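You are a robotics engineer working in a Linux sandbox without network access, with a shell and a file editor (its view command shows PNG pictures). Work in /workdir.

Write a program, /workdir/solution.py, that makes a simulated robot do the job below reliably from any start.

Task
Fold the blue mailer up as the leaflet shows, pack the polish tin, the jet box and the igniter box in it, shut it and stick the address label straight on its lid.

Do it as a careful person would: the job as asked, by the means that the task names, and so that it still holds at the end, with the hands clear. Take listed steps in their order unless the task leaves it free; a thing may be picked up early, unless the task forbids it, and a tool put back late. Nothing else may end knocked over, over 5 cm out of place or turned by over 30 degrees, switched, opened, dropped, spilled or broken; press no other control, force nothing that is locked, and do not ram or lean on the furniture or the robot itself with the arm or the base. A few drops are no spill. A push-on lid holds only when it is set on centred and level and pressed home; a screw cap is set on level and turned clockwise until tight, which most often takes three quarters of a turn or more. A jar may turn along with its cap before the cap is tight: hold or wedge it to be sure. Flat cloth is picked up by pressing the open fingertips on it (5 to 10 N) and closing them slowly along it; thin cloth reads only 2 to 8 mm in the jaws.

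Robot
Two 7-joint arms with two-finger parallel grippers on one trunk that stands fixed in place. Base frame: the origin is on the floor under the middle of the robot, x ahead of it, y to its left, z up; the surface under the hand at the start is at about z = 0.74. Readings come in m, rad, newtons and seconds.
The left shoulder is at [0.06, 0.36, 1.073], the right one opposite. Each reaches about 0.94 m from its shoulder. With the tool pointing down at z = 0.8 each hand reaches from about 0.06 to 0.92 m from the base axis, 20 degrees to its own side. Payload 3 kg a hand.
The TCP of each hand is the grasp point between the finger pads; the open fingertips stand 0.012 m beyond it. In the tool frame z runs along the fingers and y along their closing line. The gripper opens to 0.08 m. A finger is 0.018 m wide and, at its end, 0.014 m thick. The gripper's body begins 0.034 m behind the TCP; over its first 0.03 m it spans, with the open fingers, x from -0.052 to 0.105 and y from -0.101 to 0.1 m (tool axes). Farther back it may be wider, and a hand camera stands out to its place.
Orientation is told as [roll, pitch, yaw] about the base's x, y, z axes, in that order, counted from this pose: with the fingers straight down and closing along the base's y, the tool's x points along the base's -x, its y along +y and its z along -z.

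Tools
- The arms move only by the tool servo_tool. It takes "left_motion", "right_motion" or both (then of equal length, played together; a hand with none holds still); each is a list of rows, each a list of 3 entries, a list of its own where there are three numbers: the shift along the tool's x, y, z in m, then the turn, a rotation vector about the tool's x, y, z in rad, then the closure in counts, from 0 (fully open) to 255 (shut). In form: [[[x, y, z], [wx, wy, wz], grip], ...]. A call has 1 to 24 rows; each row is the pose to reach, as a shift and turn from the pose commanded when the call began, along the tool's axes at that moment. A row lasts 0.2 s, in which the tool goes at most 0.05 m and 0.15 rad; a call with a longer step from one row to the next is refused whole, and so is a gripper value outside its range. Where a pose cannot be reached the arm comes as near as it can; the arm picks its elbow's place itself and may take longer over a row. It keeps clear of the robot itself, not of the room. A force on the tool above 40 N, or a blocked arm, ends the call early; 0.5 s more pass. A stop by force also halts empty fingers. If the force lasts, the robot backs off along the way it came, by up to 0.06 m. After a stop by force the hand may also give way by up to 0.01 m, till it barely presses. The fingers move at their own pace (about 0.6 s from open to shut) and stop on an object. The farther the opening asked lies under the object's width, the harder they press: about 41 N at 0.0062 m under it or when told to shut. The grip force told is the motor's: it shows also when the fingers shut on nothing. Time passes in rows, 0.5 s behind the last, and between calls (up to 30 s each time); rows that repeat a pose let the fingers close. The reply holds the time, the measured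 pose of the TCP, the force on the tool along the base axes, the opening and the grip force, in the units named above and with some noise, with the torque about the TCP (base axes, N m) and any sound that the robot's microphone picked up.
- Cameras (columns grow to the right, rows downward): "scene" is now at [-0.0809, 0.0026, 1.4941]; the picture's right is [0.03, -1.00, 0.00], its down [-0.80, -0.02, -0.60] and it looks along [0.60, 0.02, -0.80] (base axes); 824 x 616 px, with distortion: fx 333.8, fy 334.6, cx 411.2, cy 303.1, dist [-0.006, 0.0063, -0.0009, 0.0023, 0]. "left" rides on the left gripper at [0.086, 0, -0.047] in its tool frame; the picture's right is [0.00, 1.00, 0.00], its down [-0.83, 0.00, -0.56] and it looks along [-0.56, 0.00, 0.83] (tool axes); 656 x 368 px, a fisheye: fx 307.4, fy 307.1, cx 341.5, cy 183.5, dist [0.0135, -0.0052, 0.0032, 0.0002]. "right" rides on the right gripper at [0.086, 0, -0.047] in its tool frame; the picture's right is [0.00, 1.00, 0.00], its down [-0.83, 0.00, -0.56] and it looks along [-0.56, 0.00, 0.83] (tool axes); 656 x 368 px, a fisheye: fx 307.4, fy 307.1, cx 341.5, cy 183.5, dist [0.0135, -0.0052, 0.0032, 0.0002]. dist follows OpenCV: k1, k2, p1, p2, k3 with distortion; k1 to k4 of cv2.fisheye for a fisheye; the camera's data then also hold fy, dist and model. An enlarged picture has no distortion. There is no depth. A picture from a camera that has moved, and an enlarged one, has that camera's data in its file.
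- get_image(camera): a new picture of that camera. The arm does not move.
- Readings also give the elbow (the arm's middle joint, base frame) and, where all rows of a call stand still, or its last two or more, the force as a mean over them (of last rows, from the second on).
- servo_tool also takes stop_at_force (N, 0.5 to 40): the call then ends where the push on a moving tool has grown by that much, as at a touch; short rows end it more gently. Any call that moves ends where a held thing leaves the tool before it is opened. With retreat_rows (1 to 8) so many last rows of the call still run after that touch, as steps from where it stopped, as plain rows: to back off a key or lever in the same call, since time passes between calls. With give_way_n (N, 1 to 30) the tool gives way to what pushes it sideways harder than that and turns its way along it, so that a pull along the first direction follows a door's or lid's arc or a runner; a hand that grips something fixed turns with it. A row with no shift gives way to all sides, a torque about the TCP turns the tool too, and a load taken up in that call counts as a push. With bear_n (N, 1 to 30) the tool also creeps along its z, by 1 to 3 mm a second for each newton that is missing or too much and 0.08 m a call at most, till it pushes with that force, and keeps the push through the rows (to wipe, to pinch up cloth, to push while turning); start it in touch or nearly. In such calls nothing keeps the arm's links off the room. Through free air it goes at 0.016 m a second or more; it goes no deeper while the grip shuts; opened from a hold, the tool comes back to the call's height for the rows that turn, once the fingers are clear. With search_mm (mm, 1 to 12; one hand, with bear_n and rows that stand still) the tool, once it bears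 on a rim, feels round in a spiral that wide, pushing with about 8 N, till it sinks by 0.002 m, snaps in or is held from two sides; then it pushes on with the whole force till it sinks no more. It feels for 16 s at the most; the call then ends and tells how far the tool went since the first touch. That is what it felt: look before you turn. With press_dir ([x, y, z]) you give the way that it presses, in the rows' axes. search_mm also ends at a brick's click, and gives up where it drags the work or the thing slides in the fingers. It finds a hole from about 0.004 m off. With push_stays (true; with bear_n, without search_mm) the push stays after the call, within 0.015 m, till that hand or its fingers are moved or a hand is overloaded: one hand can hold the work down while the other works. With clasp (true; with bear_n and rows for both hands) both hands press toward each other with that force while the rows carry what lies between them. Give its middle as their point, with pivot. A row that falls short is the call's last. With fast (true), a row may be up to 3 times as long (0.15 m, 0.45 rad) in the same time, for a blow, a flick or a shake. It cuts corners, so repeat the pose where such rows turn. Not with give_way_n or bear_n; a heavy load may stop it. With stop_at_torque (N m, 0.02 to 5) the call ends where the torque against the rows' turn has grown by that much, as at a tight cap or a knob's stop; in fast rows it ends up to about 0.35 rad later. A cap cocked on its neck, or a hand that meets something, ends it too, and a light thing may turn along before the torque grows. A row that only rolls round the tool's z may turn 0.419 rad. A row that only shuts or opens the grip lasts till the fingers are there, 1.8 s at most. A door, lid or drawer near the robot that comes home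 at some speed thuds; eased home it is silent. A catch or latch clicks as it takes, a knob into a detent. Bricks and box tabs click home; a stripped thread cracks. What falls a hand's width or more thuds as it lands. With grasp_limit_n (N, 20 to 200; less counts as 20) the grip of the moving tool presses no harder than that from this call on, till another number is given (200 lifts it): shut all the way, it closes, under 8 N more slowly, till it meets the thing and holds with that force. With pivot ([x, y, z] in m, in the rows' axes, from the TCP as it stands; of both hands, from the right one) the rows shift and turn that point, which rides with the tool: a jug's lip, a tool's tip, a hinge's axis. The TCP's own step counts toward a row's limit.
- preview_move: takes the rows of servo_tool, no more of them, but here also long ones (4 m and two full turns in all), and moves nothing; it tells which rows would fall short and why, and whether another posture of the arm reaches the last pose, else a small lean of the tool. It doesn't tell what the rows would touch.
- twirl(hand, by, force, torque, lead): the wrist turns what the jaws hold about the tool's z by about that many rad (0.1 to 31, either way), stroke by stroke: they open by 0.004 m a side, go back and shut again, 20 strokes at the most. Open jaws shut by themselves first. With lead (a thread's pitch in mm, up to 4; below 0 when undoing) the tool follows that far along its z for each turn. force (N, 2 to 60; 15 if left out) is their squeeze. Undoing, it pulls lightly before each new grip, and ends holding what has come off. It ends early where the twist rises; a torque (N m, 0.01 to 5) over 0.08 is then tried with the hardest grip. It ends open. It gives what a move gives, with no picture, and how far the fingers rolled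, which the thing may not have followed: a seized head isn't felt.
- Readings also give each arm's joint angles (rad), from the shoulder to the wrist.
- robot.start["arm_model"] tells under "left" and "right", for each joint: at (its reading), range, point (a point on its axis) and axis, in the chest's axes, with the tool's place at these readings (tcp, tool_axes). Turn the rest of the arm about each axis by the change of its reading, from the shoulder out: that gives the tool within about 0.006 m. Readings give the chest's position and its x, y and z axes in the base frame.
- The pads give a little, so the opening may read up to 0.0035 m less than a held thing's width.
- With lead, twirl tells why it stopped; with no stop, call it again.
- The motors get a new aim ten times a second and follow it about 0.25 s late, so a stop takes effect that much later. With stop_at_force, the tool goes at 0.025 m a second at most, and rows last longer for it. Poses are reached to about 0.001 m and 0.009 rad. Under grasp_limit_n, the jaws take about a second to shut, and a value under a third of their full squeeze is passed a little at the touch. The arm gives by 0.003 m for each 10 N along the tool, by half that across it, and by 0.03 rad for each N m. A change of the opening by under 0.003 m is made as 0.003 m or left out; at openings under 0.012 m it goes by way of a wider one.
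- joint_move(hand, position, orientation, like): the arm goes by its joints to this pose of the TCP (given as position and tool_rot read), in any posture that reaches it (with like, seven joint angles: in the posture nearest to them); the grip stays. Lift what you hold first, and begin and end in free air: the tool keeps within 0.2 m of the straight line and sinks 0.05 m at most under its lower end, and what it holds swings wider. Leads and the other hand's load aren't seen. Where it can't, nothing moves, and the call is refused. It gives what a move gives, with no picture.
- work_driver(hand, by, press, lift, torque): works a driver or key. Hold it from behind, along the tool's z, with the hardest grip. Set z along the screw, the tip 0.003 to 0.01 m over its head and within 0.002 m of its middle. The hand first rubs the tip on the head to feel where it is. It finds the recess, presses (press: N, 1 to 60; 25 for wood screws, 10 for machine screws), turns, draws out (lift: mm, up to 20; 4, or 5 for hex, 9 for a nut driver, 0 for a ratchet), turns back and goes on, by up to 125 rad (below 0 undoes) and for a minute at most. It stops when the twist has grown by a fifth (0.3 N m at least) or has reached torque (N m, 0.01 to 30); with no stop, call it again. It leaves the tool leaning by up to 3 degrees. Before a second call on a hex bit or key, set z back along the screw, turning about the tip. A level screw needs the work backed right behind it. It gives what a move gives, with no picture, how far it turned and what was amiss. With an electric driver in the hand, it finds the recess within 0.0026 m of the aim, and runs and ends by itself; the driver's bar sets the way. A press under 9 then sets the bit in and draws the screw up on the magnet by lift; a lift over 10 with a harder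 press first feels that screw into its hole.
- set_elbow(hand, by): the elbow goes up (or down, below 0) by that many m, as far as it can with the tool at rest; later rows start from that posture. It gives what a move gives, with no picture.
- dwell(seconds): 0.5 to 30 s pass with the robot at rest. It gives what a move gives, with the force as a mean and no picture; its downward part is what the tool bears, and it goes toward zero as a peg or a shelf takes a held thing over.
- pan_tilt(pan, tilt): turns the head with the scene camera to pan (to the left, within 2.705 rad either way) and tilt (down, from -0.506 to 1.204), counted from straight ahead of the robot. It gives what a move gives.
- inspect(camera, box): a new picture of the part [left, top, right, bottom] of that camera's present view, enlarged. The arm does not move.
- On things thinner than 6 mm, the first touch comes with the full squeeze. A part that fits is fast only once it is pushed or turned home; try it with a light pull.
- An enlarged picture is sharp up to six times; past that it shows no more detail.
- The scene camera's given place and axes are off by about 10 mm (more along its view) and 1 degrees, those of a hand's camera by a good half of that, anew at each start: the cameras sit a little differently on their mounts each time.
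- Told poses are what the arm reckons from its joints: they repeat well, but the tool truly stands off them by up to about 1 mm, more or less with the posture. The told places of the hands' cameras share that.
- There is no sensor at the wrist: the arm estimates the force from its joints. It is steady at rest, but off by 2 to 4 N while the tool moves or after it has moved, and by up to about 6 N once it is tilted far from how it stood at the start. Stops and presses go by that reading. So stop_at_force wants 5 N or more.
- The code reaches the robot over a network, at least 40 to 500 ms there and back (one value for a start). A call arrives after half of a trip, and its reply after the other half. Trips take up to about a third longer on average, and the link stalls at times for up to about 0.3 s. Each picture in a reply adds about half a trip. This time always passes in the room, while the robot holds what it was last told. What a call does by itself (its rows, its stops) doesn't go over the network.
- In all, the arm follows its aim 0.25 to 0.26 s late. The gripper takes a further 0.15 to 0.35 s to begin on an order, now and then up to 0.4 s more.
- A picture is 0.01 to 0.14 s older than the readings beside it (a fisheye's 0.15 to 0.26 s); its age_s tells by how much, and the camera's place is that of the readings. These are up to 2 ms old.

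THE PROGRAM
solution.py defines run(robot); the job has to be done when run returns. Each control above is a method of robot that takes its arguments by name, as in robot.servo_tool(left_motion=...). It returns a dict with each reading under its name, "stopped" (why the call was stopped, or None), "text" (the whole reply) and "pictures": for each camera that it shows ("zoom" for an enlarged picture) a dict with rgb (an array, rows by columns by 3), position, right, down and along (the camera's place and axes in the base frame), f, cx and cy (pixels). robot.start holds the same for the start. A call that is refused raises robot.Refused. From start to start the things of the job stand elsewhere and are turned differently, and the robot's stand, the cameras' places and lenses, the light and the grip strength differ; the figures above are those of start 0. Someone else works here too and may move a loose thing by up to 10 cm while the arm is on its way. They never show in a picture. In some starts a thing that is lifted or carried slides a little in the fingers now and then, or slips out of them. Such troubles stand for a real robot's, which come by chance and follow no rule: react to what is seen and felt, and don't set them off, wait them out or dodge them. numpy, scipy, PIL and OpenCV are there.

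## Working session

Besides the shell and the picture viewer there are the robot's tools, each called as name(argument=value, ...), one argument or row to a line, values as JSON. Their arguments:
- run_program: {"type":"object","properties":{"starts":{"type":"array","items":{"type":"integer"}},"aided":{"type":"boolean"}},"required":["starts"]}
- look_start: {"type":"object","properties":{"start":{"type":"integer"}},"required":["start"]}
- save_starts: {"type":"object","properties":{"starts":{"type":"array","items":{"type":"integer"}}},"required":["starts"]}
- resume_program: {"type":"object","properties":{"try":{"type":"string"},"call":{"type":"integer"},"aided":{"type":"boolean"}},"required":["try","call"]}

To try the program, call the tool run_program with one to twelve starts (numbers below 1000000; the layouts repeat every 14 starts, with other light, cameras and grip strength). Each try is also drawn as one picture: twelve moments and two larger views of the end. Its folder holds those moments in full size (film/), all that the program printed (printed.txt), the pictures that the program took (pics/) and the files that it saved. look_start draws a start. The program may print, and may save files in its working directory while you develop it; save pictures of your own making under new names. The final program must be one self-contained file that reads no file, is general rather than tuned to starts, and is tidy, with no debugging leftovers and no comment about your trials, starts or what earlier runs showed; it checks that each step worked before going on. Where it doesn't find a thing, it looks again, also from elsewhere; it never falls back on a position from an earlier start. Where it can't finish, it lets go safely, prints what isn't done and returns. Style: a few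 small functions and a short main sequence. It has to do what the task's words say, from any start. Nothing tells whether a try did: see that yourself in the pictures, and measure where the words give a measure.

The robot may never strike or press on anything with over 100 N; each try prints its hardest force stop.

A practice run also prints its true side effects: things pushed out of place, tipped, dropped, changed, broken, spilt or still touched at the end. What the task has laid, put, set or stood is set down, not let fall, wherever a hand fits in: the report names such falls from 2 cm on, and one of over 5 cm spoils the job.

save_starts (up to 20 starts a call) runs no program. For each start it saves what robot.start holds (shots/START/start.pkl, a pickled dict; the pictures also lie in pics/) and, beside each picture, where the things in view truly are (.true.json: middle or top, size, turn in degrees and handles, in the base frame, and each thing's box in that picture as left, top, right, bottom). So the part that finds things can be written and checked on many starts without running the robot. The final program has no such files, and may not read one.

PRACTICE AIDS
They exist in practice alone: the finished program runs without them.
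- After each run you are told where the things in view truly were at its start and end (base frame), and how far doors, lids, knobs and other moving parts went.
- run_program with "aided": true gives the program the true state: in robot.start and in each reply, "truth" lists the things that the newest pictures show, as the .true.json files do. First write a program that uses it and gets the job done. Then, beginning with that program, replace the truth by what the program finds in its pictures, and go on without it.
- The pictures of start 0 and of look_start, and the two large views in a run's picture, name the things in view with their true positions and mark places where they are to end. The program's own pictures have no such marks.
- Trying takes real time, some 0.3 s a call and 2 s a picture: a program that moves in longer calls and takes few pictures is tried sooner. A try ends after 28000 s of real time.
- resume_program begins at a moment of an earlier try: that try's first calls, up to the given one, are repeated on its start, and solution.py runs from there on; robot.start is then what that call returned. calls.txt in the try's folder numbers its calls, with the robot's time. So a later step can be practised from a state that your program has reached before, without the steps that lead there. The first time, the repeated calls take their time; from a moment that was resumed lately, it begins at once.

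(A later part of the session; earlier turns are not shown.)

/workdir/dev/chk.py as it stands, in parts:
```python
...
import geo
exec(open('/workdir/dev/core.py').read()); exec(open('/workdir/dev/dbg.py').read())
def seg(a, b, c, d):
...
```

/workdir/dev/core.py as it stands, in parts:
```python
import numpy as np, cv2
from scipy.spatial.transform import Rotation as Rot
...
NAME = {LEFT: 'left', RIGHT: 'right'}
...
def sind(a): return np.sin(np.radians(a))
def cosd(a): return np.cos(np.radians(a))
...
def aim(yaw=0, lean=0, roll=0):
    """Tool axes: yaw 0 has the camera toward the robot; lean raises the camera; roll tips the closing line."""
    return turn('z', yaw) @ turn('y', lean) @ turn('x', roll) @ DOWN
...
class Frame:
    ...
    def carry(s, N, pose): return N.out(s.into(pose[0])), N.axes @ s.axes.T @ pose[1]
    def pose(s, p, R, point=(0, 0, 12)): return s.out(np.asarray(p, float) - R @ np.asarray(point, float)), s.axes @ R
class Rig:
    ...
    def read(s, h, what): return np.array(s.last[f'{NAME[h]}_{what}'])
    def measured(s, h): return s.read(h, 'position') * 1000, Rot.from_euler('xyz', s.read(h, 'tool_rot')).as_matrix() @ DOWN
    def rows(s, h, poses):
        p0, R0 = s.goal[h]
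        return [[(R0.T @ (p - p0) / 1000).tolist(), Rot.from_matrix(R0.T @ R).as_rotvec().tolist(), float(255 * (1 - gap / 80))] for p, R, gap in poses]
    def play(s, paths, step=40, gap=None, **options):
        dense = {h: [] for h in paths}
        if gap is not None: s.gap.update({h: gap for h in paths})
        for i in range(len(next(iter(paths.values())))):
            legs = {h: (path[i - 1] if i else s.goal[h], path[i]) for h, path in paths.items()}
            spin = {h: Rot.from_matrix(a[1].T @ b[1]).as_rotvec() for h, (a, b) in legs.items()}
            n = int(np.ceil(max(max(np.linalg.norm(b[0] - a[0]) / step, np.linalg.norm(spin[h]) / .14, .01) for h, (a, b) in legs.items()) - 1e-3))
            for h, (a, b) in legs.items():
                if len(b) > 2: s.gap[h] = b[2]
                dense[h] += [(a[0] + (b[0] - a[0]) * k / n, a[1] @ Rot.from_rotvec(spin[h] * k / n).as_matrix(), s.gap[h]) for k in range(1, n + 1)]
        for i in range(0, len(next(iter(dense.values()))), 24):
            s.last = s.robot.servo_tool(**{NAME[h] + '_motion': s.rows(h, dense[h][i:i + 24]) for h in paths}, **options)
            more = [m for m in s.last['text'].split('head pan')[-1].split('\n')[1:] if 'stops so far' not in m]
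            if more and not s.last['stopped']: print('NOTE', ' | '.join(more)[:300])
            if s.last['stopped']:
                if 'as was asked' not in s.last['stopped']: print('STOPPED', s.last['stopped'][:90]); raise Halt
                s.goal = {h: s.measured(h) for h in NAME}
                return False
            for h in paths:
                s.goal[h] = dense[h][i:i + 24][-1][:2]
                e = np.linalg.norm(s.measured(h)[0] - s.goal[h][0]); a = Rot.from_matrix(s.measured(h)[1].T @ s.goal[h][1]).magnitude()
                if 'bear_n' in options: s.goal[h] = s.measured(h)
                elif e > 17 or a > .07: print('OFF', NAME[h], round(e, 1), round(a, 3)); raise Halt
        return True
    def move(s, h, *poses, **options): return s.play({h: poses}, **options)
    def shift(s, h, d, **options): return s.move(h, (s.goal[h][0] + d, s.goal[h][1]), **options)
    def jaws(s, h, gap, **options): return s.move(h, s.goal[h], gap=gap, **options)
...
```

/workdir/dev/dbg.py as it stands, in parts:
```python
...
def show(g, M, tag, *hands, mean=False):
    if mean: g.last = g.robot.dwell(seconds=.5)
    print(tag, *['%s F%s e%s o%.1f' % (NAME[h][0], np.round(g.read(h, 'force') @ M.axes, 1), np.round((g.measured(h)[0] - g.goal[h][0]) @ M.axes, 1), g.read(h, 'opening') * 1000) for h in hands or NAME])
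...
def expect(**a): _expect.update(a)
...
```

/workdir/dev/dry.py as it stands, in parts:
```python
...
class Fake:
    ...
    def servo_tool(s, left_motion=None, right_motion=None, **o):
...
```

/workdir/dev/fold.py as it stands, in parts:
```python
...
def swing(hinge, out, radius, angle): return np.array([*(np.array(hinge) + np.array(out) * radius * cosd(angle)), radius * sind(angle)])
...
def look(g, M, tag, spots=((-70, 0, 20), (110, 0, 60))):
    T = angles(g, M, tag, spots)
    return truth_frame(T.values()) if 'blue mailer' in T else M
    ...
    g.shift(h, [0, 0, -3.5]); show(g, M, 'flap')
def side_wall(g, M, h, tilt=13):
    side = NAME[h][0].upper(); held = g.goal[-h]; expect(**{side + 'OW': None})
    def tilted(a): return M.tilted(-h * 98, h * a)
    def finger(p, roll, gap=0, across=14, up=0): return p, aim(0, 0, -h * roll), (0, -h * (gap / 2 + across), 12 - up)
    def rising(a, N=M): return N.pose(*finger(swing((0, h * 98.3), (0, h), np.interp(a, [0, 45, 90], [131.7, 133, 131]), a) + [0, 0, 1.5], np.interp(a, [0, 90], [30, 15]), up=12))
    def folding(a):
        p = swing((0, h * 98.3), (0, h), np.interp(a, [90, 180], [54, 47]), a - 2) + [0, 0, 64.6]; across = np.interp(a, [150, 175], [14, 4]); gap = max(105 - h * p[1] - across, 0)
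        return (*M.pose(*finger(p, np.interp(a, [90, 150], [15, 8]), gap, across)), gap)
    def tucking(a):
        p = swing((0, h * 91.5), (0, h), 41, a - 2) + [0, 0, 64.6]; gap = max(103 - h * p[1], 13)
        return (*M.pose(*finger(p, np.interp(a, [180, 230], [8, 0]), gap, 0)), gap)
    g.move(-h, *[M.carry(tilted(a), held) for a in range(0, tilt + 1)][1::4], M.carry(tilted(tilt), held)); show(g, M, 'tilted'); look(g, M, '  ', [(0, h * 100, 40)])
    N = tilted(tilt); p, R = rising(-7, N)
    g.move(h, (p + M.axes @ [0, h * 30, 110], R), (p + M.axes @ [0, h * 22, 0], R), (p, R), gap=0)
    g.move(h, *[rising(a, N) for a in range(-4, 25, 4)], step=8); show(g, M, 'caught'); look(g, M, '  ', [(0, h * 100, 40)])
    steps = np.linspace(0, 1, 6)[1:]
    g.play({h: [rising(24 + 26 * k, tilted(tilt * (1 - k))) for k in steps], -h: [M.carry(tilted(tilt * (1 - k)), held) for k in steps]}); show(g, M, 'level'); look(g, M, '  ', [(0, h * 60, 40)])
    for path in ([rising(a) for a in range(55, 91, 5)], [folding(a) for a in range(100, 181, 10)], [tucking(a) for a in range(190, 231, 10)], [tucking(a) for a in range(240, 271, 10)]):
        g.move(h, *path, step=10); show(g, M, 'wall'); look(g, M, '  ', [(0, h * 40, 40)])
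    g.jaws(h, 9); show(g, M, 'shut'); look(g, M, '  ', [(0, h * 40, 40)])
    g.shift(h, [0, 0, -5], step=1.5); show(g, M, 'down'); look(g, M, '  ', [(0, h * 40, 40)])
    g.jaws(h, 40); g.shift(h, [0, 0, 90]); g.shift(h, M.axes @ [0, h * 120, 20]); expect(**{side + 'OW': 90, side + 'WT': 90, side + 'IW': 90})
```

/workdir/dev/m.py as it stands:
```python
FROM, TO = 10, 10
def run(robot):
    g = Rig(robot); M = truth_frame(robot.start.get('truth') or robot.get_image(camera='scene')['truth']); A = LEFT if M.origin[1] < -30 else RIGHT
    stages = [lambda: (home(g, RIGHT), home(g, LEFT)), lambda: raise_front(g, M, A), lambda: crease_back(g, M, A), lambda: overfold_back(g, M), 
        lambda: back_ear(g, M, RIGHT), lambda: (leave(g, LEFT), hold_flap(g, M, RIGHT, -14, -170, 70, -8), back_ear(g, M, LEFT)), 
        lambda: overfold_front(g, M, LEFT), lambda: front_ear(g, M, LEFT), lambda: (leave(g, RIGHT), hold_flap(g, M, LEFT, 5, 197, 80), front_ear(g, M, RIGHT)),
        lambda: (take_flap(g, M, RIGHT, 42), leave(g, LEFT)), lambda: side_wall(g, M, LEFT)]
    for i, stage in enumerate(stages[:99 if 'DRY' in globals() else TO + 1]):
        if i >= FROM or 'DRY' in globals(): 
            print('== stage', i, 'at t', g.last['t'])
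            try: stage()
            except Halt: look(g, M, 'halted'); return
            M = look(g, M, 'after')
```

resume_program(
  try="062_start0",
  call=105,
  aided=true,
)

```text
start 0: the program ran to its end; ended at 213 s after 25 calls; force stops 0; side effects: kit box flap is still touched; picture: runs/064_start0/film.png
truly, at the start (base frame, m): blue mailer middle [0.424, 0.026, 0.741], turned -85.0 degrees; polish tin middle [0.383, 0.353, 0.757], turned -48.0 degrees; blue mailer inside top [0.428, 0.027, 0.743], turned -85.0 degrees; jet box middle [0.42, 0.427, 0.757], turned 4.0 degrees; igniter box middle [0.484, 0.385, 0.757], turned -91.0 degrees; address label middle [0.516, -0.352, 0.815], turned -70.0 degrees; spares board middle [0.492, 0.386, 0.744], turned -87.0 degrees; blue mailer back wall middle [0.517, 0.034, 0.741], turned to -0.0 degrees (shut 90.0, open 0.0); blue mailer right back ear middle [0.526, -0.088, 0.741], turned to 0.0 degrees (shut 90.0, open 0.0); blue mailer right outer wall middle [0.435, -0.103, 0.741], turned to 0.0 degrees (shut 90.0, open 0.0); blue mailer right wall top middle [0.438, -0.138, 0.741], turned to 0.0 degrees (shut 90.0, open 0.0); blue mailer right lid wing middle [0.618, -0.069, 0.741], turned to 0.0 degrees (shut 90.0, open 0.0); blue mailer lid middle [0.608, 0.041, 0.741], turned to -0.0 degrees (shut 90.0, open 0.0); blue mailer right inner wall middle [0.44, -0.172, 0.741], turned to 0.0 degrees (shut 90.0, open 0.0); blue mailer front wall middle [0.332, 0.019, 0.741], turned to 0.0 degrees (shut 90.0, open 0.0); blue mailer right front ear middle [0.343, -0.103, 0.741], turned to -0.0 degrees (shut 90.0, open 0.0)
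truly, at the end (base frame, m): blue mailer middle [0.502, 0.026, 0.742], turned -84.0 degrees; polish tin middle [0.383, 0.353, 0.757], turned -48.0 degrees; blue mailer inside top [0.506, 0.027, 0.743], turned -84.0 degrees; jet box middle [0.42, 0.427, 0.757], turned 4.0 degrees; igniter box middle [0.484, 0.385, 0.757], turned -91.0 degrees; address label middle [0.516, -0.352, 0.815], turned -70.0 degrees; blue mailer tuck flap middle [0.565, 0.033, 0.952], turned to -0.2 degrees (shut 90.0, open 0.0); blue mailer lid middle [0.565, 0.033, 0.865], turned to 3.0 degrees (shut 90.0, open 0.0); blue mailer right lid wing middle [0.577, -0.077, 0.865], turned to 0.0 degrees (shut 90.0, open 0.0); blue mailer left wall top middle [0.488, 0.164, 0.794], turned to 40.1 degrees (shut 90.0, open 0.0); blue mailer left lid wing middle [0.554, 0.143, 0.866], turned to 0.6 degrees (shut 90.0, open 0.0); blue mailer left inner wall middle [0.491, 0.136, 0.812], turned to 61.7 degrees (shut 90.0, open 0.0); blue mailer left outer wall middle [0.49, 0.144, 0.766], turned to 50.6 degrees (shut 90.0, open 0.0); blue mailer left front ear middle [0.453, 0.118, 0.776], turned to 87.2 degrees (shut 90.0, open 0.0); blue mailer left back ear middle [0.528, 0.125, 0.773], turned to 89.4 degrees (shut 90.0, open 0.0); blue mailer right back ear middle [0.547, -0.064, 0.773], turned to 91.7 degrees (shut 90.0, open 0.0)
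truly, parts that move: blue mailer back wall turns from 90 (shut) to 0 (open) degrees: -0 at the start, -0 to 88.1 on the way, 87.6 at the end; blue mailer right back ear turns from 90 (shut) to 0 (open) degrees: 0 at the start, 0 to 91.7 on the way, 91.7 at the end; blue mailer right outer wall turns from 90 (shut) to 0 (open) degrees: 0 at the start, 0 to 0 on the way, 0 at the end; blue mailer right wall top turns from 90 (shut) to 0 (open) degrees: 0 at the start, 0 to 0 on the way, 0 at the end; blue mailer right lid wing turns from 90 (shut) to 0 (open) degrees: 0 at the start, 0 to 0 on the way, 0 at the end; blue mailer lid turns from 90 (shut) to 0 (open) degrees: -0 at the start, -0 to 3 on the way, 3 at the end; blue mailer right inner wall turns from 90 (shut) to 0 (open) degrees: 0 at the start, 0 to 0 on the way, 0 at the end; blue mailer front wall turns from 90 (shut) to 0 (open) degrees: 0 at the start, 0 to 82.2 on the way, 82.2 at the end
== stage 10 at t 185.2
tilted l F[ 0.2 -1.2 -0.6] e[ 0.2 -0.3  0.5] o80.0 r F[0.9 1.4 6.4] e[0.  0.7 0.3] o2.6
   (lid at 89.6) [ 1. -3. 23.] y0 t13 LBE=90.1 LFE=91.1 LLW=0.6 lid=2.9 RBE=91.7
caught l F[-1.6  0.5 -0.5] e[0.6 0.2 0.9] o0.0 r F[ 1.6 -0.1  6.2] e[-0.1  0.4  0.3] o2.6
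   (lid at 89.6) [ 1. -3. 23.] y0 t13 LBE=90.1 LFE=91.1 LIW=7.3 LLW=0.6 LOW=15.3 LWT=8.2 lid=2.9
level l F[-1.7  0.9 -0.3] e[0.4 0.5 1. ] o0.0 r F[ 1.  -6.2  4.7] e[ 0.8 -1.6  0.1] o2.6
   (lid at 89.1) [ 1. -2.  1.] y0 t0 LBE=90.1 LFE=91.1 LIW=8.8 LLW=0.6 LOW=39.9 LWT=9.6 lid=2.9
wall l F[-1.2  0.8 -0.8] e[ 0.2 -0.1  0.5] o0.0 r F[ 1.1 -3.5  5.1] e[ 0.7 -1.1  0. ] o2.6
   [ 1. -1.  1.] y0 t0 BW=87.8 LBE=90.1 LFE=91.1 LIW=6.1 LLW=0.6 LOW=85.4 LWT=6.8 lid=2.9
wall l F[-1.4  1.2  3. ] e[0.4 0.4 1.7] o49.9 r F[ 1.  -3.8  5.7] e[ 0.5 -0.9  0.1] o2.6
   [ 1. -1.  1.] y0 t0 BW=87.8 LBE=90.4 LFE=95.5 LIW=18.6 LLW=0.6 LOW=90.4 LWT=72.3 lid=3.0
wall l F[ 0.8 -1.1  2.4] e[ 0.7 -0.5  1. ] o39.0 r F[-0.4 -3.8  6.9] e[ 0.3 -0.5  0.1] o2.6
   [-0. -1.  1.] y0 t0 BW=87.7 FW=82.2 LBE=90.4 LFE=89.2 LIW=64.8 LLW=0.6 LOW=88.0 LWT=75.9 lid=3.0
wall l F[-2.  -6.7  5.7] e[ 1.  -2.8  3.7] o13.8 r F[1.8 0.  6.8] e[-0.2  0.4  0.1] o2.6
   [0. 1. 1.] y-1 t0 BW=87.7 LBE=89.5 LFE=89.6 LIW=100.6 LLW=0.6 LOW=89.4 LWT=72.5 lid=3.0
shut l F[-1.7 -2.   7.8] e[ 0.9 -0.7  3.4] o9.4 r F[0.5 0.4 7.2] e[-0.2  0.6  0.1] o2.6
   [0. 1. 1.] y-1 t0 BW=87.7 LBE=89.6 LFE=89.6 LIW=110.5 LLW=0.6 LOW=90.0 LWT=69.5 lid=3.0
down l F[-1.6 -1.9  9.1] e[ 1.4 -0.8  4.8] o9.4 r F[1.1 0.3 6.9] e[-0.2  0.6  0.1] o2.6
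   [0. 1. 1.] y-1 t0 BW=87.7 LBE=89.6 LFE=89.6 LIW=110.0 LLW=0.6 LOW=90.0 LWT=70.0 lid=3.0
after (lid at 89.1) [-1.  0.  2.] y0 t0 LBE=89.4 LFE=87.2 LIW=61.7 LLW=0.6 LOW=50.6 LWT=40.1 lid=3.0 RBE=91.7
```

```bash
cd /workdir; python3 - <<'E'
s=open('dev/fold.py').read()
a=s.index('def side_wall')
s=s[:a]+'''def side_wall(g, M, h, tilt=13, u=-25):
    side = NAME[h][0].upper(); held = g.goal[-h]; expect(**{side + 'OW': None})
    def tilted(a): return M.tilted(-h * 98, h * a)
    def rising(a, N=M): return N.pose(swing((u, h * 98.3), (0, h), np.interp(a, [0, 45, 90], [131.7, 133, 131]), a) + [0, 0, 1.5], aim(0, 0, -h * np.interp(a, [0, 90], [30, 15])), (0, -h * 14, 0))
    def folding(a, yaw=0, gap=None):
        R = aim(h * yaw, 0, -h * np.interp(a, [90, 150, 200, 240], [15, 8, 8, 0])); push = np.array([0, -h * sind(a), cosd(a)])
        p = swing((u, h * (98.3 if a <= 180 else 91.5)), (0, h), np.interp(a, [90, 180, 181, 270], [54, 48, 41, 38]), a) + [0, 0, 64.6] - push * (1.5 + np.abs(push @ R[:, :2]) @ (9, 7))
        if gap is None: gap = np.clip(96 - h * p[1], 0, 80)
        return (*M.pose(p, R, (0, -h * (gap / 2 + 7), 12)), gap)
    see = lambda tag: (show(g, M, tag), look(g, M, '  ', [(-20, h * 20, 40)]))
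    g.move(-h, *[M.carry(tilted(a), held) for a in range(0, tilt + 1)][1::4], M.carry(tilted(tilt), held))
    N = tilted(tilt); p, R = rising(-7, N)
    g.move(h, (p + M.axes @ [0, h * 30, 110], R), (p + M.axes @ [0, h * 22, 0], R), (p, R), gap=0)
    g.move(h, *[rising(a, N) for a in range(-4, 25, 4)], step=8)
    steps = np.linspace(0, 1, 6)[1:]
    g.play({h: [rising(24 + 26 * k, tilted(tilt * (1 - k))) for k in steps], -h: [M.carry(tilted(tilt * (1 - k)), held) for k in steps]})
    g.move(h, *[rising(a) for a in range(55, 91, 5)], step=10); see('up')
    g.move(h, *[folding(a, np.interp(a, [100, 160], [0, 60]), np.interp(a, [100, 140], [0, 62])) for a in range(100, 191, 10)], step=10); see('over')
    g.move(h, *[folding(190, 60, gap) for gap in (54, 48, 42, 42, 42)], folding(195, 60, 42), folding(200, 60, 42), step=10); see('front')
    g.move(h, *[folding(200, 60, 66)] * 3, folding(200, 0, 66), step=10); see('round')
    g.move(h, *[folding(a) for a in (200, 200, 210, 220, 230, 240, 250, 260, 270, 270)], step=10); see('tucked')
    g.jaws(h, 10); see('shut')
    g.shift(h, [0, 0, -12], step=1.5); see('down')
    g.jaws(h, 40); g.shift(h, [0, 0, 90]); g.shift(h, M.axes @ [0, h * 120, 20]); expect(**{side + 'OW': 90, side + 'WT': 90, side + 'IW': 90})
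'''
open('dev/fold.py','w').write(s)
E
./mk dev/fold.py dev/m.py; python3 dev/dry.py 0 8 13 4 1 | grep "side_wall\|take_flap\|calls"
```

```text
<lambda>:266>side_wall:258 l body/LFE -4  in 0,1,4,8,13
calls, rows (96, 775)
```

resume_program(
  try="062_start0",
  call=105,
  aided=true,
)

```text
start 0: the program ran to its end; ended at 216 s after 20 calls; force stops 1, the hardest at 40 N; side effects: kit box flap is still touched; kit box left side is still touched; kit box left inner is still touched; picture: runs/065_start0/film.png
truly, at the start (base frame, m): blue mailer middle [0.424, 0.026, 0.741], turned -85.0 degrees; polish tin middle [0.383, 0.353, 0.757], turned -48.0 degrees; blue mailer inside top [0.428, 0.027, 0.743], turned -85.0 degrees; jet box middle [0.42, 0.427, 0.757], turned 4.0 degrees; igniter box middle [0.484, 0.385, 0.757], turned -91.0 degrees; address label middle [0.516, -0.352, 0.815], turned -70.0 degrees; spares board middle [0.492, 0.386, 0.744], turned -87.0 degrees; blue mailer back wall middle [0.517, 0.034, 0.741], turned to -0.0 degrees (shut 90.0, open 0.0); blue mailer right back ear middle [0.526, -0.088, 0.741], turned to 0.0 degrees (shut 90.0, open 0.0); blue mailer right outer wall middle [0.435, -0.103, 0.741], turned to 0.0 degrees (shut 90.0, open 0.0); blue mailer right wall top middle [0.438, -0.138, 0.741], turned to 0.0 degrees (shut 90.0, open 0.0); blue mailer right lid wing middle [0.618, -0.069, 0.741], turned to 0.0 degrees (shut 90.0, open 0.0); blue mailer lid middle [0.608, 0.041, 0.741], turned to -0.0 degrees (shut 90.0, open 0.0); blue mailer right inner wall middle [0.44, -0.172, 0.741], turned to 0.0 degrees (shut 90.0, open 0.0); blue mailer front wall middle [0.332, 0.019, 0.741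], turned to 0.0 degrees (shut 90.0, open 0.0); blue mailer right front ear middle [0.343, -0.103, 0.741], turned to -0.0 degrees (shut 90.0, open 0.0)
truly, at the end (base frame, m): blue mailer middle [0.506, 0.026, 0.741], turned -84.0 degrees; polish tin middle [0.383, 0.353, 0.757], turned -48.0 degrees; blue mailer inside top [0.51, 0.026, 0.743], turned -84.0 degrees; jet box middle [0.42, 0.427, 0.757], turned 4.0 degrees; igniter box middle [0.484, 0.385, 0.757], turned -91.0 degrees; address label middle [0.516, -0.352, 0.815], turned -70.0 degrees; blue mailer left front ear middle [0.459, 0.116, 0.775], turned to 90.7 degrees (shut 90.0, open 0.0); blue mailer left inner wall middle [0.497, 0.114, 0.776], turned to 104.2 degrees (shut 90.0, open 0.0); blue mailer left outer wall middle [0.496, 0.124, 0.773], turned to 90.1 degrees (shut 90.0, open 0.0); blue mailer left wall top middle [0.496, 0.12, 0.806], turned to 70.2 degrees (shut 90.0, open 0.0); blue mailer tuck flap middle [0.566, 0.032, 0.952], turned to -0.7 degrees (shut 90.0, open 0.0); blue mailer left back ear middle [0.531, 0.124, 0.773], turned to 89.8 degrees (shut 90.0, open 0.0); blue mailer front wall middle [0.441, 0.019, 0.773], turned to 83.0 degrees (shut 90.0, open 0.0); blue mailer lid middle [0.568, 0.032, 0.864], turned to 3.2 degrees (shut 90.0, open 0.0); blue mailer right lid wing middle [0.578, -0.078, 0.865], turned to 0.0 degrees (shut 90.0, open 0.0); blue mailer back wall middle [0.568, 0.032, 0.773], turned to 88.0 degrees (shut 90.0, open 0.0)
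truly, parts that move: blue mailer back wall turns from 90 (shut) to 0 (open) degrees: -0 at the start, -0 to 88.1 on the way, 88 at the end; blue mailer right back ear turns from 90 (shut) to 0 (open) degrees: 0 at the start, 0 to 91.7 on the way, 91.7 at the end; blue mailer right outer wall turns from 90 (shut) to 0 (open) degrees: 0 at the start, 0 to 0 on the way, 0 at the end; blue mailer right wall top turns from 90 (shut) to 0 (open) degrees: 0 at the start, 0 to 0 on the way, 0 at the end; blue mailer right lid wing turns from 90 (shut) to 0 (open) degrees: 0 at the start, 0 to 0 on the way, 0 at the end; blue mailer lid turns from 90 (shut) to 0 (open) degrees: -0 at the start, -0 to 3.4 on the way, 3.2 at the end; blue mailer right inner wall turns from 90 (shut) to 0 (open) degrees: 0 at the start, 0 to 0 on the way, 0 at the end; blue mailer front wall turns from 90 (shut) to 0 (open) degrees: 0 at the start, 0 to 90.3 on the way, 83 at the end
== stage 10 at t 185.2
up l F[-0.1  0.  -0.7] e[0.8 0.2 0.3] o0.0 r F[ 0.1 -3.8  7.7] e[ 0.8 -1.2  0.1] o2.6
   [ 1. -1.  1.] y0 t0 BW=87.9 FW=80.6 LBE=90.1 LFE=91.1 LIW=5.9 LOW=85.7 LWT=6.5 lid=2.9
over l F[-1.4 -0.8  2.6] e[ 0.6 -0.1  1.4] o61.7 r F[ 0.3 -3.2  7.6] e[ 0.6 -1.   0.1] o2.6
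   [ 1. -1.  1.] y0 t0 BW=87.5 FW=81.5 LBE=90.2 LFE=94.2 LIW=25.3 LOW=89.6 LWT=75.7 lid=3.4
front l F[-2.5 -0.2  1.1] e[1.  0.2 1.3] o42.1 r F[ 0.4 -3.   7.2] e[ 0.5 -0.8  0.1] o2.6
   [ 1. -1.  1.] y0 t0 BW=87.5 FW=90.3 LBE=90.2 LFE=91.1 LIW=19.6 LOW=87.2 LWT=89.7 lid=3.4
round l F[-1.6 -1.1  0.7] e[ 0.8 -0.5  1.9] o66.3 r F[ 0.5 -3.6  7.8] e[ 0.4 -0.4  0.1] o2.6
   [ 1. -0.  1.] y0 t0 BW=87.5 FW=85.6 LBE=89.5 LFE=88.8 LIW=22.2 LOW=84.2 LWT=88.6 lid=3.3
tucked l F[-3.1 -8.3 15.8] e[ 1.2 -4.1  7.6] o17.2 r F[ 1.6 -0.6  6.8] e[0.2 0.2 0.1] o2.6
   [ 1. -0.  1.] y-1 t0 BW=87.7 FW=85.2 LBE=89.5 LFE=89.4 LIW=77.3 LOW=89.0 LWT=87.8 lid=3.4 TF=-0.6
shut l F[-3.  -4.6 15.6] e[ 1.1 -3.5  7.3] o15.3 r F[ 1.5 -0.5  7.1] e[0.2 0.3 0. ] o2.6
   [ 1. -0.  1.] y-1 t0 BW=87.7 FW=83.7 LBE=89.5 LFE=89.5 LIW=86.0 LOW=89.1 LWT=81.7 lid=3.4 TF=-0.6
STOPPED stopped in row 7 (left hand): the force on the tool passed its limit at 40 N (the readings
halted [ 3. -0.  1.] y0 t0 BW=88.0 FW=83.0 LBE=89.8 LFE=90.7 LIW=104.2 LOW=90.1 LWT=70.2 lid=3.2 TF=-0.7
```

```bash
cd /workdir; python3 - <<'E'
s=open('dev/fold.py').read()
a=s.index("    g.move(h, *[folding(a) for a in (200, 200, 210")
s=s[:a]+'''    def straddle(gap, z=27): return (*M.pose((u, h * (100.5 - gap / 2), z), aim(0)), gap)
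    g.move(h, *[folding(a) for a in (200, 200, 210, 220, 230, 240)], straddle(30), step=10); see('deep')
    g.move(h, *[straddle(gap) for gap in (26, 22, 18, 14, 9, 9, 9, 9)], step=10); see('shut')
    g.move(h, straddle(9, 14), step=1.5); see('down')
    g.move(h, straddle(9, 20), straddle(14, 20), straddle(14, 20), straddle(14, 20)); see('loose')
    g.move(h, straddle(14, 14), step=1.5); see('down')
    g.jaws(h, 40); g.shift(h, [0, 0, 90]); g.shift(h, M.axes @ [0, h * 120, 20]); expect(**{side + 'OW': 90, side + 'WT': 90, side + 'IW': 90})
'''
s=s.replace("step=10); see('up')","step=10)").replace("step=10); see('over')","step=10)").replace("step=10); see('round')","step=10)")
open('dev/fold.py','w').write(s)
E
./mk dev/fold.py dev/m.py
```

```text
(no output)
```

resume_program(
  try="062_start0",
  call=105,
  aided=true,
)

```text
start 0: the program ran to its end; ended at 214 s after 15 calls; force stops 0; side effects: kit box flap is still touched; kit box left side is still touched; kit box left inner is still touched; picture: runs/066_start0/film.png
truly, at the start (base frame, m): blue mailer middle [0.424, 0.026, 0.741], turned -85.0 degrees; polish tin middle [0.383, 0.353, 0.757], turned -48.0 degrees; blue mailer inside top [0.428, 0.027, 0.743], turned -85.0 degrees; jet box middle [0.42, 0.427, 0.757], turned 4.0 degrees; igniter box middle [0.484, 0.385, 0.757], turned -91.0 degrees; address label middle [0.516, -0.352, 0.815], turned -70.0 degrees; spares board middle [0.492, 0.386, 0.744], turned -87.0 degrees; blue mailer back wall middle [0.517, 0.034, 0.741], turned to -0.0 degrees (shut 90.0, open 0.0); blue mailer right back ear middle [0.526, -0.088, 0.741], turned to 0.0 degrees (shut 90.0, open 0.0); blue mailer right outer wall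 middle [0.435, -0.103, 0.741], turned to 0.0 degrees (shut 90.0, open 0.0); blue mailer right wall top middle [0.438, -0.138, 0.741], turned to 0.0 degrees (shut 90.0, open 0.0); blue mailer right lid wing middle [0.618, -0.069, 0.741], turned to 0.0 degrees (shut 90.0, open 0.0); blue mailer lid middle [0.608, 0.041, 0.741], turned to -0.0 degrees (shut 90.0, open 0.0); blue mailer right inner wall middle [0.44, -0.172, 0.741], turned to 0.0 degrees (shut 90.0, open 0.0); blue mailer front wall middle [0.332, 0.019, 0.741], turned to 0.0 degrees (shut 90.0, open 0.0); blue mailer right front ear middle [0.343, -0.103, 0.741], turned to -0.0 degrees (shut 90.0, open 0.0)
truly, at the end (base frame, m): blue mailer middle [0.503, 0.026, 0.741], turned -84.0 degrees; polish tin middle [0.383, 0.353, 0.757], turned -48.0 degrees; blue mailer inside top [0.507, 0.027, 0.743], turned -84.0 degrees; jet box middle [0.42, 0.427, 0.757], turned 4.0 degrees; igniter box middle [0.484, 0.385, 0.757], turned -91.0 degrees; address label middle [0.516, -0.352, 0.815], turned -70.0 degrees; blue mailer left front ear middle [0.456, 0.117, 0.775], turned to 89.6 degrees (shut 90.0, open 0.0); blue mailer left inner wall middle [0.494, 0.118, 0.776], turned to 110.2 degrees (shut 90.0, open 0.0); blue mailer left outer wall middle [0.494, 0.124, 0.773], turned to 90.0 degrees (shut 90.0, open 0.0); blue mailer left wall top middle [0.494, 0.121, 0.806], turned to 69.9 degrees (shut 90.0, open 0.0); blue mailer tuck flap middle [0.565, 0.032, 0.952], turned to -0.9 degrees (shut 90.0, open 0.0); blue mailer left back ear middle [0.53, 0.124, 0.773], turned to 89.6 degrees (shut 90.0, open 0.0); blue mailer front wall middle [0.438, 0.02, 0.773], turned to 83.1 degrees (shut 90.0, open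 0.0); blue mailer lid middle [0.567, 0.032, 0.864], turned to 4.9 degrees (shut 90.0, open 0.0); blue mailer right lid wing middle [0.577, -0.077, 0.865], turned to 0.0 degrees (shut 90.0, open 0.0); blue mailer back wall middle [0.566, 0.032, 0.773], turned to 86.6 degrees (shut 90.0, open 0.0)
truly, parts that move: blue mailer back wall turns from 90 (shut) to 0 (open) degrees: -0 at the start, -0 to 88.1 on the way, 86.6 at the end; blue mailer right back ear turns from 90 (shut) to 0 (open) degrees: 0 at the start, 0 to 91.7 on the way, 91.7 at the end; blue mailer right outer wall turns from 90 (shut) to 0 (open) degrees: 0 at the start, 0 to 0 on the way, 0 at the end; blue mailer right wall top turns from 90 (shut) to 0 (open) degrees: 0 at the start, 0 to 0 on the way, 0 at the end; blue mailer right lid wing turns from 90 (shut) to 0 (open) degrees: 0 at the start, 0 to 0 on the way, 0 at the end; blue mailer lid turns from 90 (shut) to 0 (open) degrees: -0 at the start, -0 to 4.9 on the way, 4.9 at the end; blue mailer right inner wall turns from 90 (shut) to 0 (open) degrees: 0 at the start, 0 to 0 on the way, 0 at the end; blue mailer front wall turns from 90 (shut) to 0 (open) degrees: 0 at the start, 0 to 90.3 on the way, 83.1 at the end
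== stage 10 at t 185.2
front l F[-1.2 -1.5  1.3] e[0.8 0.  1.7] o42.3 r F[ 1.  -2.9  6.4] e[ 0.2 -1.2  0.1] o2.6
   [ 1. -1.  1.] y0 t0 BW=87.5 FW=90.3 LBE=90.2 LFE=91.2 LIW=21.5 LOW=86.2 LWT=88.2 lid=3.6 RFE=91.4 TF=-0.7
deep l F[-1.1  0.5  4.1] e[1.2 0.6 1.3] o28.6 r F[ 1.3 -1.   6.3] e[-0.1 -0.3  0.2] o2.5
   [0. 0. 1.] y-1 t0 BW=87.5 FW=85.8 LBE=89.5 LFE=89.7 LIW=55.0 LOW=89.2 LWT=97.8 lid=3.4 RFE=91.4
STOPPED stopped in row 8 (left hand): the held thing left the tool; the commanded pose is now the 
halted [0. 0. 2.] y0 t0 BW=86.6 FW=83.1 LBE=89.6 LFE=89.6 LIW=110.2 LOW=90.0 LWT=69.8 lid=4.9 RFE=91.2 TF=-0.9
```

```bash
cd /workdir; python3 - <<'E'
s=open('dev/core.py').read()
a=s.index("        for i in range(0, len(next(iter(dense.values()))), 24):"); b=s.index("    def move(s, h")
s=s[:a]+'''        i = 0
        while i < len(next(iter(dense.values()))):
            s.last = s.robot.servo_tool(**{NAME[h] + '_motion': s.rows(h, dense[h][i:i + 24]) for h in paths}, **options)
            more = [m for m in s.last['text'].split('head pan')[-1].split('\\n')[1:] if 'stops so far' not in m]
            if more and not s.last['stopped']: print('NOTE', ' | '.join(more)[:300])
            why = s.last['stopped']
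            if why:
                s.goal = {h: s.measured(h) for h in NAME}
                if 'as was asked' in why: return False
                print('STOPPED', why[:190], more)
                if 'left the tool' not in why: raise Halt
                i += max(int(re.search(r'row (\\d+)', why)[1]) - 1, 1); continue
            for h in paths:
                s.goal[h] = dense[h][i:i + 24][-1][:2]
                e = np.linalg.norm(s.measured(h)[0] - s.goal[h][0]); a = Rot.from_matrix(s.measured(h)[1].T @ s.goal[h][1]).magnitude()
                if 'bear_n' in options: s.goal[h] = s.measured(h)
                elif e > 17 or a > .07: print('OFF', NAME[h], round(e, 1), round(a, 3)); raise Halt
            i += 24
        return True
'''+s[b:]
s=s.replace("import numpy as np, cv2","import re, numpy as np, cv2")
open('dev/core.py','w').write(s)
E
./mk dev/fold.py dev/m.py
```

```text
(no output)
```

resume_program(
  try="062_start0",
  call=105,
  aided=true,
)

```text
start 0: the program ran to its end; ended at 224 s after 26 calls; force stops 0; side effects: kit box flap is still touched; picture: runs/067_start0/film.png
truly, at the start (base frame, m): blue mailer middle [0.424, 0.026, 0.741], turned -85.0 degrees; polish tin middle [0.383, 0.353, 0.757], turned -48.0 degrees; blue mailer inside top [0.428, 0.027, 0.743], turned -85.0 degrees; jet box middle [0.42, 0.427, 0.757], turned 4.0 degrees; igniter box middle [0.484, 0.385, 0.757], turned -91.0 degrees; address label middle [0.516, -0.352, 0.815], turned -70.0 degrees; spares board middle [0.492, 0.386, 0.744], turned -87.0 degrees; blue mailer back wall middle [0.517, 0.034, 0.741], turned to -0.0 degrees (shut 90.0, open 0.0); blue mailer right back ear middle [0.526, -0.088, 0.741], turned to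 0.0 degrees (shut 90.0, open 0.0); blue mailer right outer wall middle [0.435, -0.103, 0.741], turned to 0.0 degrees (shut 90.0, open 0.0); blue mailer right wall top middle [0.438, -0.138, 0.741], turned to 0.0 degrees (shut 90.0, open 0.0); blue mailer right lid wing middle [0.618, -0.069, 0.741], turned to 0.0 degrees (shut 90.0, open 0.0); blue mailer lid middle [0.608, 0.041, 0.741], turned to -0.0 degrees (shut 90.0, open 0.0); blue mailer right inner wall middle [0.44, -0.172, 0.741], turned to 0.0 degrees (shut 90.0, open 0.0); blue mailer front wall middle [0.332, 0.019, 0.741], turned to 0.0 degrees (shut 90.0, open 0.0); blue mailer right front ear middle [0.343, -0.103, 0.741], turned to -0.0 degrees (shut 90.0, open 0.0)
truly, at the end (base frame, m): blue mailer middle [0.503, 0.026, 0.742], turned -84.0 degrees; polish tin middle [0.383, 0.353, 0.757], turned -48.0 degrees; blue mailer inside top [0.507, 0.027, 0.743], turned -84.0 degrees; jet box middle [0.42, 0.427, 0.757], turned 4.0 degrees; igniter box middle [0.484, 0.385, 0.757], turned -91.0 degrees; address label middle [0.516, -0.352, 0.815], turned -70.0 degrees; blue mailer tuck flap middle [0.565, 0.032, 0.952], turned to 0.2 degrees (shut 90.0, open 0.0); blue mailer lid middle [0.565, 0.032, 0.864], turned to 1.3 degrees (shut 90.0, open 0.0); blue mailer right lid wing middle [0.576, -0.078, 0.865], turned to 0.0 degrees (shut 90.0, open 0.0); blue mailer left lid wing middle [0.554, 0.142, 0.865], turned to 0.6 degrees (shut 90.0, open 0.0); blue mailer left wall top middle [0.494, 0.121, 0.805], turned to 88.3 degrees (shut 90.0, open 0.0); blue mailer left outer wall middle [0.494, 0.124, 0.773], turned to 89.5 degrees (shut 90.0, open 0.0); blue mailer left front ear middle [0.459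, 0.117, 0.773], turned to 89.5 degrees (shut 90.0, open 0.0); blue mailer left inner wall middle [0.494, 0.117, 0.774], turned to 91.1 degrees (shut 90.0, open 0.0); blue mailer left back ear middle [0.528, 0.124, 0.772], turned to 89.5 degrees (shut 90.0, open 0.0); blue mailer right back ear middle [0.547, -0.064, 0.772], turned to 91.7 degrees (shut 90.0, open 0.0)
truly, parts that move: blue mailer back wall turns from 90 (shut) to 0 (open) degrees: -0 at the start, -0 to 88.8 on the way, 88.8 at the end; blue mailer right back ear turns from 90 (shut) to 0 (open) degrees: 0 at the start, 0 to 91.7 on the way, 91.7 at the end; blue mailer right outer wall turns from 90 (shut) to 0 (open) degrees: 0 at the start, 0 to 0 on the way, 0 at the end; blue mailer right wall top turns from 90 (shut) to 0 (open) degrees: 0 at the start, 0 to 0 on the way, 0 at the end; blue mailer right lid wing turns from 90 (shut) to 0 (open) degrees: 0 at the start, 0 to 0 on the way, 0 at the end; blue mailer lid turns from 90 (shut) to 0 (open) degrees: -0 at the start, -0 to 3.3 on the way, 1.3 at the end; blue mailer right inner wall turns from 90 (shut) to 0 (open) degrees: 0 at the start, 0 to 0 on the way, 0 at the end; blue mailer front wall turns from 90 (shut) to 0 (open) degrees: 0 at the start, 0 to 90 on the way, 87.9 at the end
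== stage 10 at t 185.2
front l F[-2.  -1.2  1.2] e[0.5 0.5 1.4] o42.0 r F[ 1.1 -2.5  6. ] e[ 0.6 -1.1  0.1] o2.6
   [ 1. -1.  1.] y0 t0 BW=87.7 FW=90.0 LBE=90.1 LFE=91.2 LIW=20.3 LOW=86.2 LWT=89.4 lid=3.2 RFE=91.4
deep l F[ 0.4 -1.7  2.7] e[ 0.6 -0.1  0.8] o30.4 r F[ 1.6 -0.3  6.6] e[ 0.4 -0.2  0.1] o2.5
   [ 1. -0.  1.] y-1 t0 BW=87.7 FW=85.8 LBE=89.6 LFE=89.6 LIW=52.8 LOW=89.9 LWT=98.2 lid=3.1 RFE=91.4
shut l F[-0.8 -5.3  5.4] e[ 0.5 -1.9  3.2] o11.8 r F[1.1 0.4 7.3] e[ 0.1 -0.1  0.1] o2.6
   [ 1. -0.  1.] y-1 t0 BW=87.9 FW=83.0 LBE=89.5 LFE=89.6 LIW=104.5 LOW=89.6 LWT=70.6 lid=3.3 RFE=91.3 TF=-0.7
STOPPED stopped in row 9 (left hand): the held thing left the tool; the commanded pose is now the measured one ['stopped in row 9 (left hand): the held thing left the tool; the commanded pose is now the measured one']
down l F[-4.4 -0.5 18.2] e[ 1.5 -0.7  7. ] o9.0 r F[ 0.6 -0.5 -0.7] e[-0.5  0.1  0. ] o2.6
   [ 1. -0.  2.] y-1 t0 BW=88.2 FW=83.7 LBE=89.6 LFE=89.6 LIW=103.5 LOW=89.9 LWT=76.8 lid=2.9 RFE=91.3
NOTE heard: click, click
loose l F[-0.2  1.   2.4] e[0.4 0.2 0.9] o14.0 r F[ 0.2 -1.5  0. ] e[-0.2 -0.2  0.1] o2.6
   [ 1. -0.  2.] y0 t0 BW=88.3 FW=87.4 LBE=89.5 LFE=89.6 LIW=99.0 LOW=89.7 LWT=80.2 lid=2.7 RFE=91.3
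down l F[-2.4  0.2 13.8] e[ 0.6 -1.   5.8] o14.0 r F[ 0.4 -1.3 -0.2] e[-0.4 -0.2  0.1] o2.6
   [ 1. -0.  2.] y0 t0 BW=88.4 FW=87.8 LBE=90.0 LFE=90.0 LIW=91.0 LOW=90.4 LWT=88.3 lid=2.6 RFE=91.3
after [0. 0. 2.] y0 t0 BW=88.8 LBE=89.5 LFE=89.5 LIW=91.1 LLW=0.6 LOW=89.5 LWT=88.3 lid=1.3 RBE=91.7
```

```bash
cd /workdir; cp dev/fold.py dev/fold_prebend.py; python3 - <<'E'
s=open('dev/fold.py').read()
a=s.index("    def folding(a, yaw=0"); b=s.index("    see = lambda")
s=s[:a]+'''    def folding(a):
        R = aim(0, 0, -h * np.interp(a, [90, 150, 200, 240], [15, 8, 8, 0])); push = np.array([0, -h * sind(a), cosd(a)])
        p = swing((u, h * (98.3 if a <= 180 else 91.5)), (0, h), np.interp(a, [90, 180, 181, 270], [54, 48, 41, 38]), a) + [0, 0, 64.6] - push * (1.5 + np.abs(push @ R[:, :2]) @ (9, 7))
        gap = max(97 - h * p[1], 0)
        return (*M.pose(p, R, (0, -h * (gap / 2 + 7), 12)), gap)
    def straddle(gap, z=27): return (*M.pose((u, h * (100.5 - gap / 2), z), aim(0)), gap)
'''+s[b:]
a=s.index("    g.move(h, *[folding(a, np.interp"); b=s.index("    g.jaws(h, 40); g.shift(h, [0, 0, 90])")
s=s[:a]+'''    g.move(h, *[folding(a) for a in range(100, 241, 10)], straddle(30), step=10); see('deep')
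    g.move(h, *[straddle(gap) for gap in (26, 22, 18, 14, 8, 8, 8, 8)], step=10); see('shut')
    for k in range(3):
        g.move(h, straddle(8, 12), step=1.5); see('down')
        g.move(h, *[straddle(13, 12)] * 4); see('loose')
        g.move(h, straddle(13, 21), step=3); see('up')
'''+s[b:]
open('dev/fold.py','w').write(s)
E
./mk dev/fold.py dev/m.py
```

```text
(no output)
```

resume_program(
  try="062_start0",
  call=105,
  aided=true,
)

```text
start 0: the program ran to its end; ended at 210 s after 15 calls; force stops 1, the hardest at 40 N; side effects: kit box flap is still touched; kit box left inner is still touched; kit box left roll is still touched; picture: runs/068_start0/film.png
truly, at the start (base frame, m): blue mailer middle [0.424, 0.026, 0.741], turned -85.0 degrees; polish tin middle [0.383, 0.353, 0.757], turned -48.0 degrees; blue mailer inside top [0.428, 0.027, 0.743], turned -85.0 degrees; jet box middle [0.42, 0.427, 0.757], turned 4.0 degrees; igniter box middle [0.484, 0.385, 0.757], turned -91.0 degrees; address label middle [0.516, -0.352, 0.815], turned -70.0 degrees; spares board middle [0.492, 0.386, 0.744], turned -87.0 degrees; blue mailer back wall middle [0.517, 0.034, 0.741], turned to -0.0 degrees (shut 90.0, open 0.0); blue mailer right back ear middle [0.526, -0.088, 0.741], turned to 0.0 degrees (shut 90.0, open 0.0); blue mailer right outer wall middle [0.435, -0.103, 0.741], turned to 0.0 degrees (shut 90.0, open 0.0); blue mailer right wall top middle [0.438, -0.138, 0.741], turned to 0.0 degrees (shut 90.0, open 0.0); blue mailer right lid wing middle [0.618, -0.069, 0.741], turned to 0.0 degrees (shut 90.0, open 0.0); blue mailer lid middle [0.608, 0.041, 0.741], turned to -0.0 degrees (shut 90.0, open 0.0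); blue mailer right inner wall middle [0.44, -0.172, 0.741], turned to 0.0 degrees (shut 90.0, open 0.0); blue mailer front wall middle [0.332, 0.019, 0.741], turned to 0.0 degrees (shut 90.0, open 0.0); blue mailer right front ear middle [0.343, -0.103, 0.741], turned to -0.0 degrees (shut 90.0, open 0.0)
truly, at the end (base frame, m): blue mailer middle [0.504, 0.027, 0.741], turned -85.0 degrees; polish tin middle [0.383, 0.353, 0.757], turned -48.0 degrees; blue mailer inside top [0.508, 0.027, 0.743], turned -85.0 degrees; jet box middle [0.42, 0.427, 0.757], turned 4.0 degrees; igniter box middle [0.484, 0.385, 0.757], turned -91.0 degrees; address label middle [0.516, -0.352, 0.815], turned -70.0 degrees; blue mailer left front ear middle [0.457, 0.118, 0.775], turned to 89.5 degrees (shut 90.0, open 0.0); blue mailer left inner wall middle [0.495, 0.116, 0.776], turned to 106.9 degrees (shut 90.0, open 0.0); blue mailer left outer wall middle [0.495, 0.125, 0.773], turned to 89.7 degrees (shut 90.0, open 0.0); blue mailer left wall top middle [0.495, 0.122, 0.806], turned to 68.7 degrees (shut 90.0, open 0.0); blue mailer tuck flap middle [0.565, 0.033, 0.952], turned to -0.5 degrees (shut 90.0, open 0.0); blue mailer left back ear middle [0.53, 0.125, 0.773], turned to 89.5 degrees (shut 90.0, open 0.0); blue mailer front wall middle [0.439, 0.021, 0.773], turned to 83.1 degrees (shut 90.0, open 0.0); blue mailer lid middle [0.566, 0.033, 0.864], turned to 2.8 degrees (shut 90.0, open 0.0); blue mailer right lid wing middle [0.577, -0.077, 0.865], turned to 0.0 degrees (shut 90.0, open 0.0); blue mailer back wall middle [0.566, 0.033, 0.773], turned to 88.2 degrees (shut 90.0, open 0.0)
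truly, parts that move: blue mailer back wall turns from 90 (shut) to 0 (open) degrees: -0 at the start, -0 to 88.2 on the way, 88.2 at the end; blue mailer right back ear turns from 90 (shut) to 0 (open) degrees: 0 at the start, 0 to 91.7 on the way, 91.7 at the end; blue mailer right outer wall turns from 90 (shut) to 0 (open) degrees: 0 at the start, 0 to 0 on the way, 0 at the end; blue mailer right wall top turns from 90 (shut) to 0 (open) degrees: 0 at the start, 0 to 0 on the way, 0 at the end; blue mailer right lid wing turns from 90 (shut) to 0 (open) degrees: 0 at the start, 0 to 0 on the way, 0 at the end; blue mailer lid turns from 90 (shut) to 0 (open) degrees: -0 at the start, -0 to 3.3 on the way, 2.8 at the end; blue mailer right inner wall turns from 90 (shut) to 0 (open) degrees: 0 at the start, 0 to 0 on the way, 0 at the end; blue mailer front wall turns from 90 (shut) to 0 (open) degrees: 0 at the start, 0 to 83.2 on the way, 83.1 at the end
== stage 10 at t 185.2
deep l F[-0.5  0.7  0. ] e[0.5 0.1 1. ] o29.6 r F[ 0.8 -1.1  6.1] e[ 0.3 -0.3  0. ] o2.6
   [ 1. -0.  2.] y0 t0 BW=87.9 FW=81.3 LBE=90.3 LFE=89.3 LIW=88.0 LOW=88.6 LWT=65.7 lid=3.0
shut l F[ 0.3 -4.2 -1.3] e[ 0.9 -1.6  0.6] o9.0 r F[2.3 1.6 5.9] e[-0.1  0.2  0. ] o2.6
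   [1. 1. 2.] y0 t0 BW=88.1 FW=82.4 LBE=89.7 LFE=89.9 LIW=114.2 LOW=90.1 LWT=65.7 lid=3.2 TF=-1.0
down l F[-5.8  0.1 28.8] e[ 1.6 -0.9 11.9] o9.2 r F[2.3 1.6 6.9] e[-0.5  0.8  0.2] o2.6
   [1. 1. 1.] y0 t0 BW=88.2 FW=83.2 LBE=89.6 LFE=89.6 LIW=109.9 LOW=90.0 LWT=70.2 lid=3.3 TF=-1.0
STOPPED stopped in row 3 (left hand): the force on the tool passed its limit at 40 N (the readings are from after the stop); the commanded pose is now the measured one ['stopped in row 3 (left hand): the force on the tool passed its limit at 40 N (the readings are from after the stop); the commanded pose is now the measured one']
halted [1. 1. 1.] y-1 t0 BW=88.2 FW=83.1 LBE=89.5 LFE=89.5 LIW=106.9 LOW=89.7 LWT=68.7 lid=2.8
```

```bash
cd /workdir; python3 - <<'E'
s=open('dev/fold.py').read()
a=s.index("    g.move(h, *[straddle(gap) for gap in (26"); b=s.index("    g.jaws(h, 40); g.shift(h, [0, 0, 90])")
s=s[:a]+'''    g.move(h, *[straddle(gap) for gap in (26, 22, 18, 15, 15)], straddle(15, 24), step=10)
    g.move(h, straddle(15, 17), step=1.5); see('down')
    for k in range(2):
        g.move(h, *[straddle(9, 17)] * 4); see('shut')
        g.move(h, straddle(9, 15), step=1); see('down')
        g.move(h, *[straddle(13, 15)] * 4); see('loose')
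        g.move(h, straddle(13, 12), step=1); see('down')
'''+s[b:]
open('dev/fold.py','w').write(s)
E
./mk dev/fold.py dev/m.py
```

```text
(no output)
```

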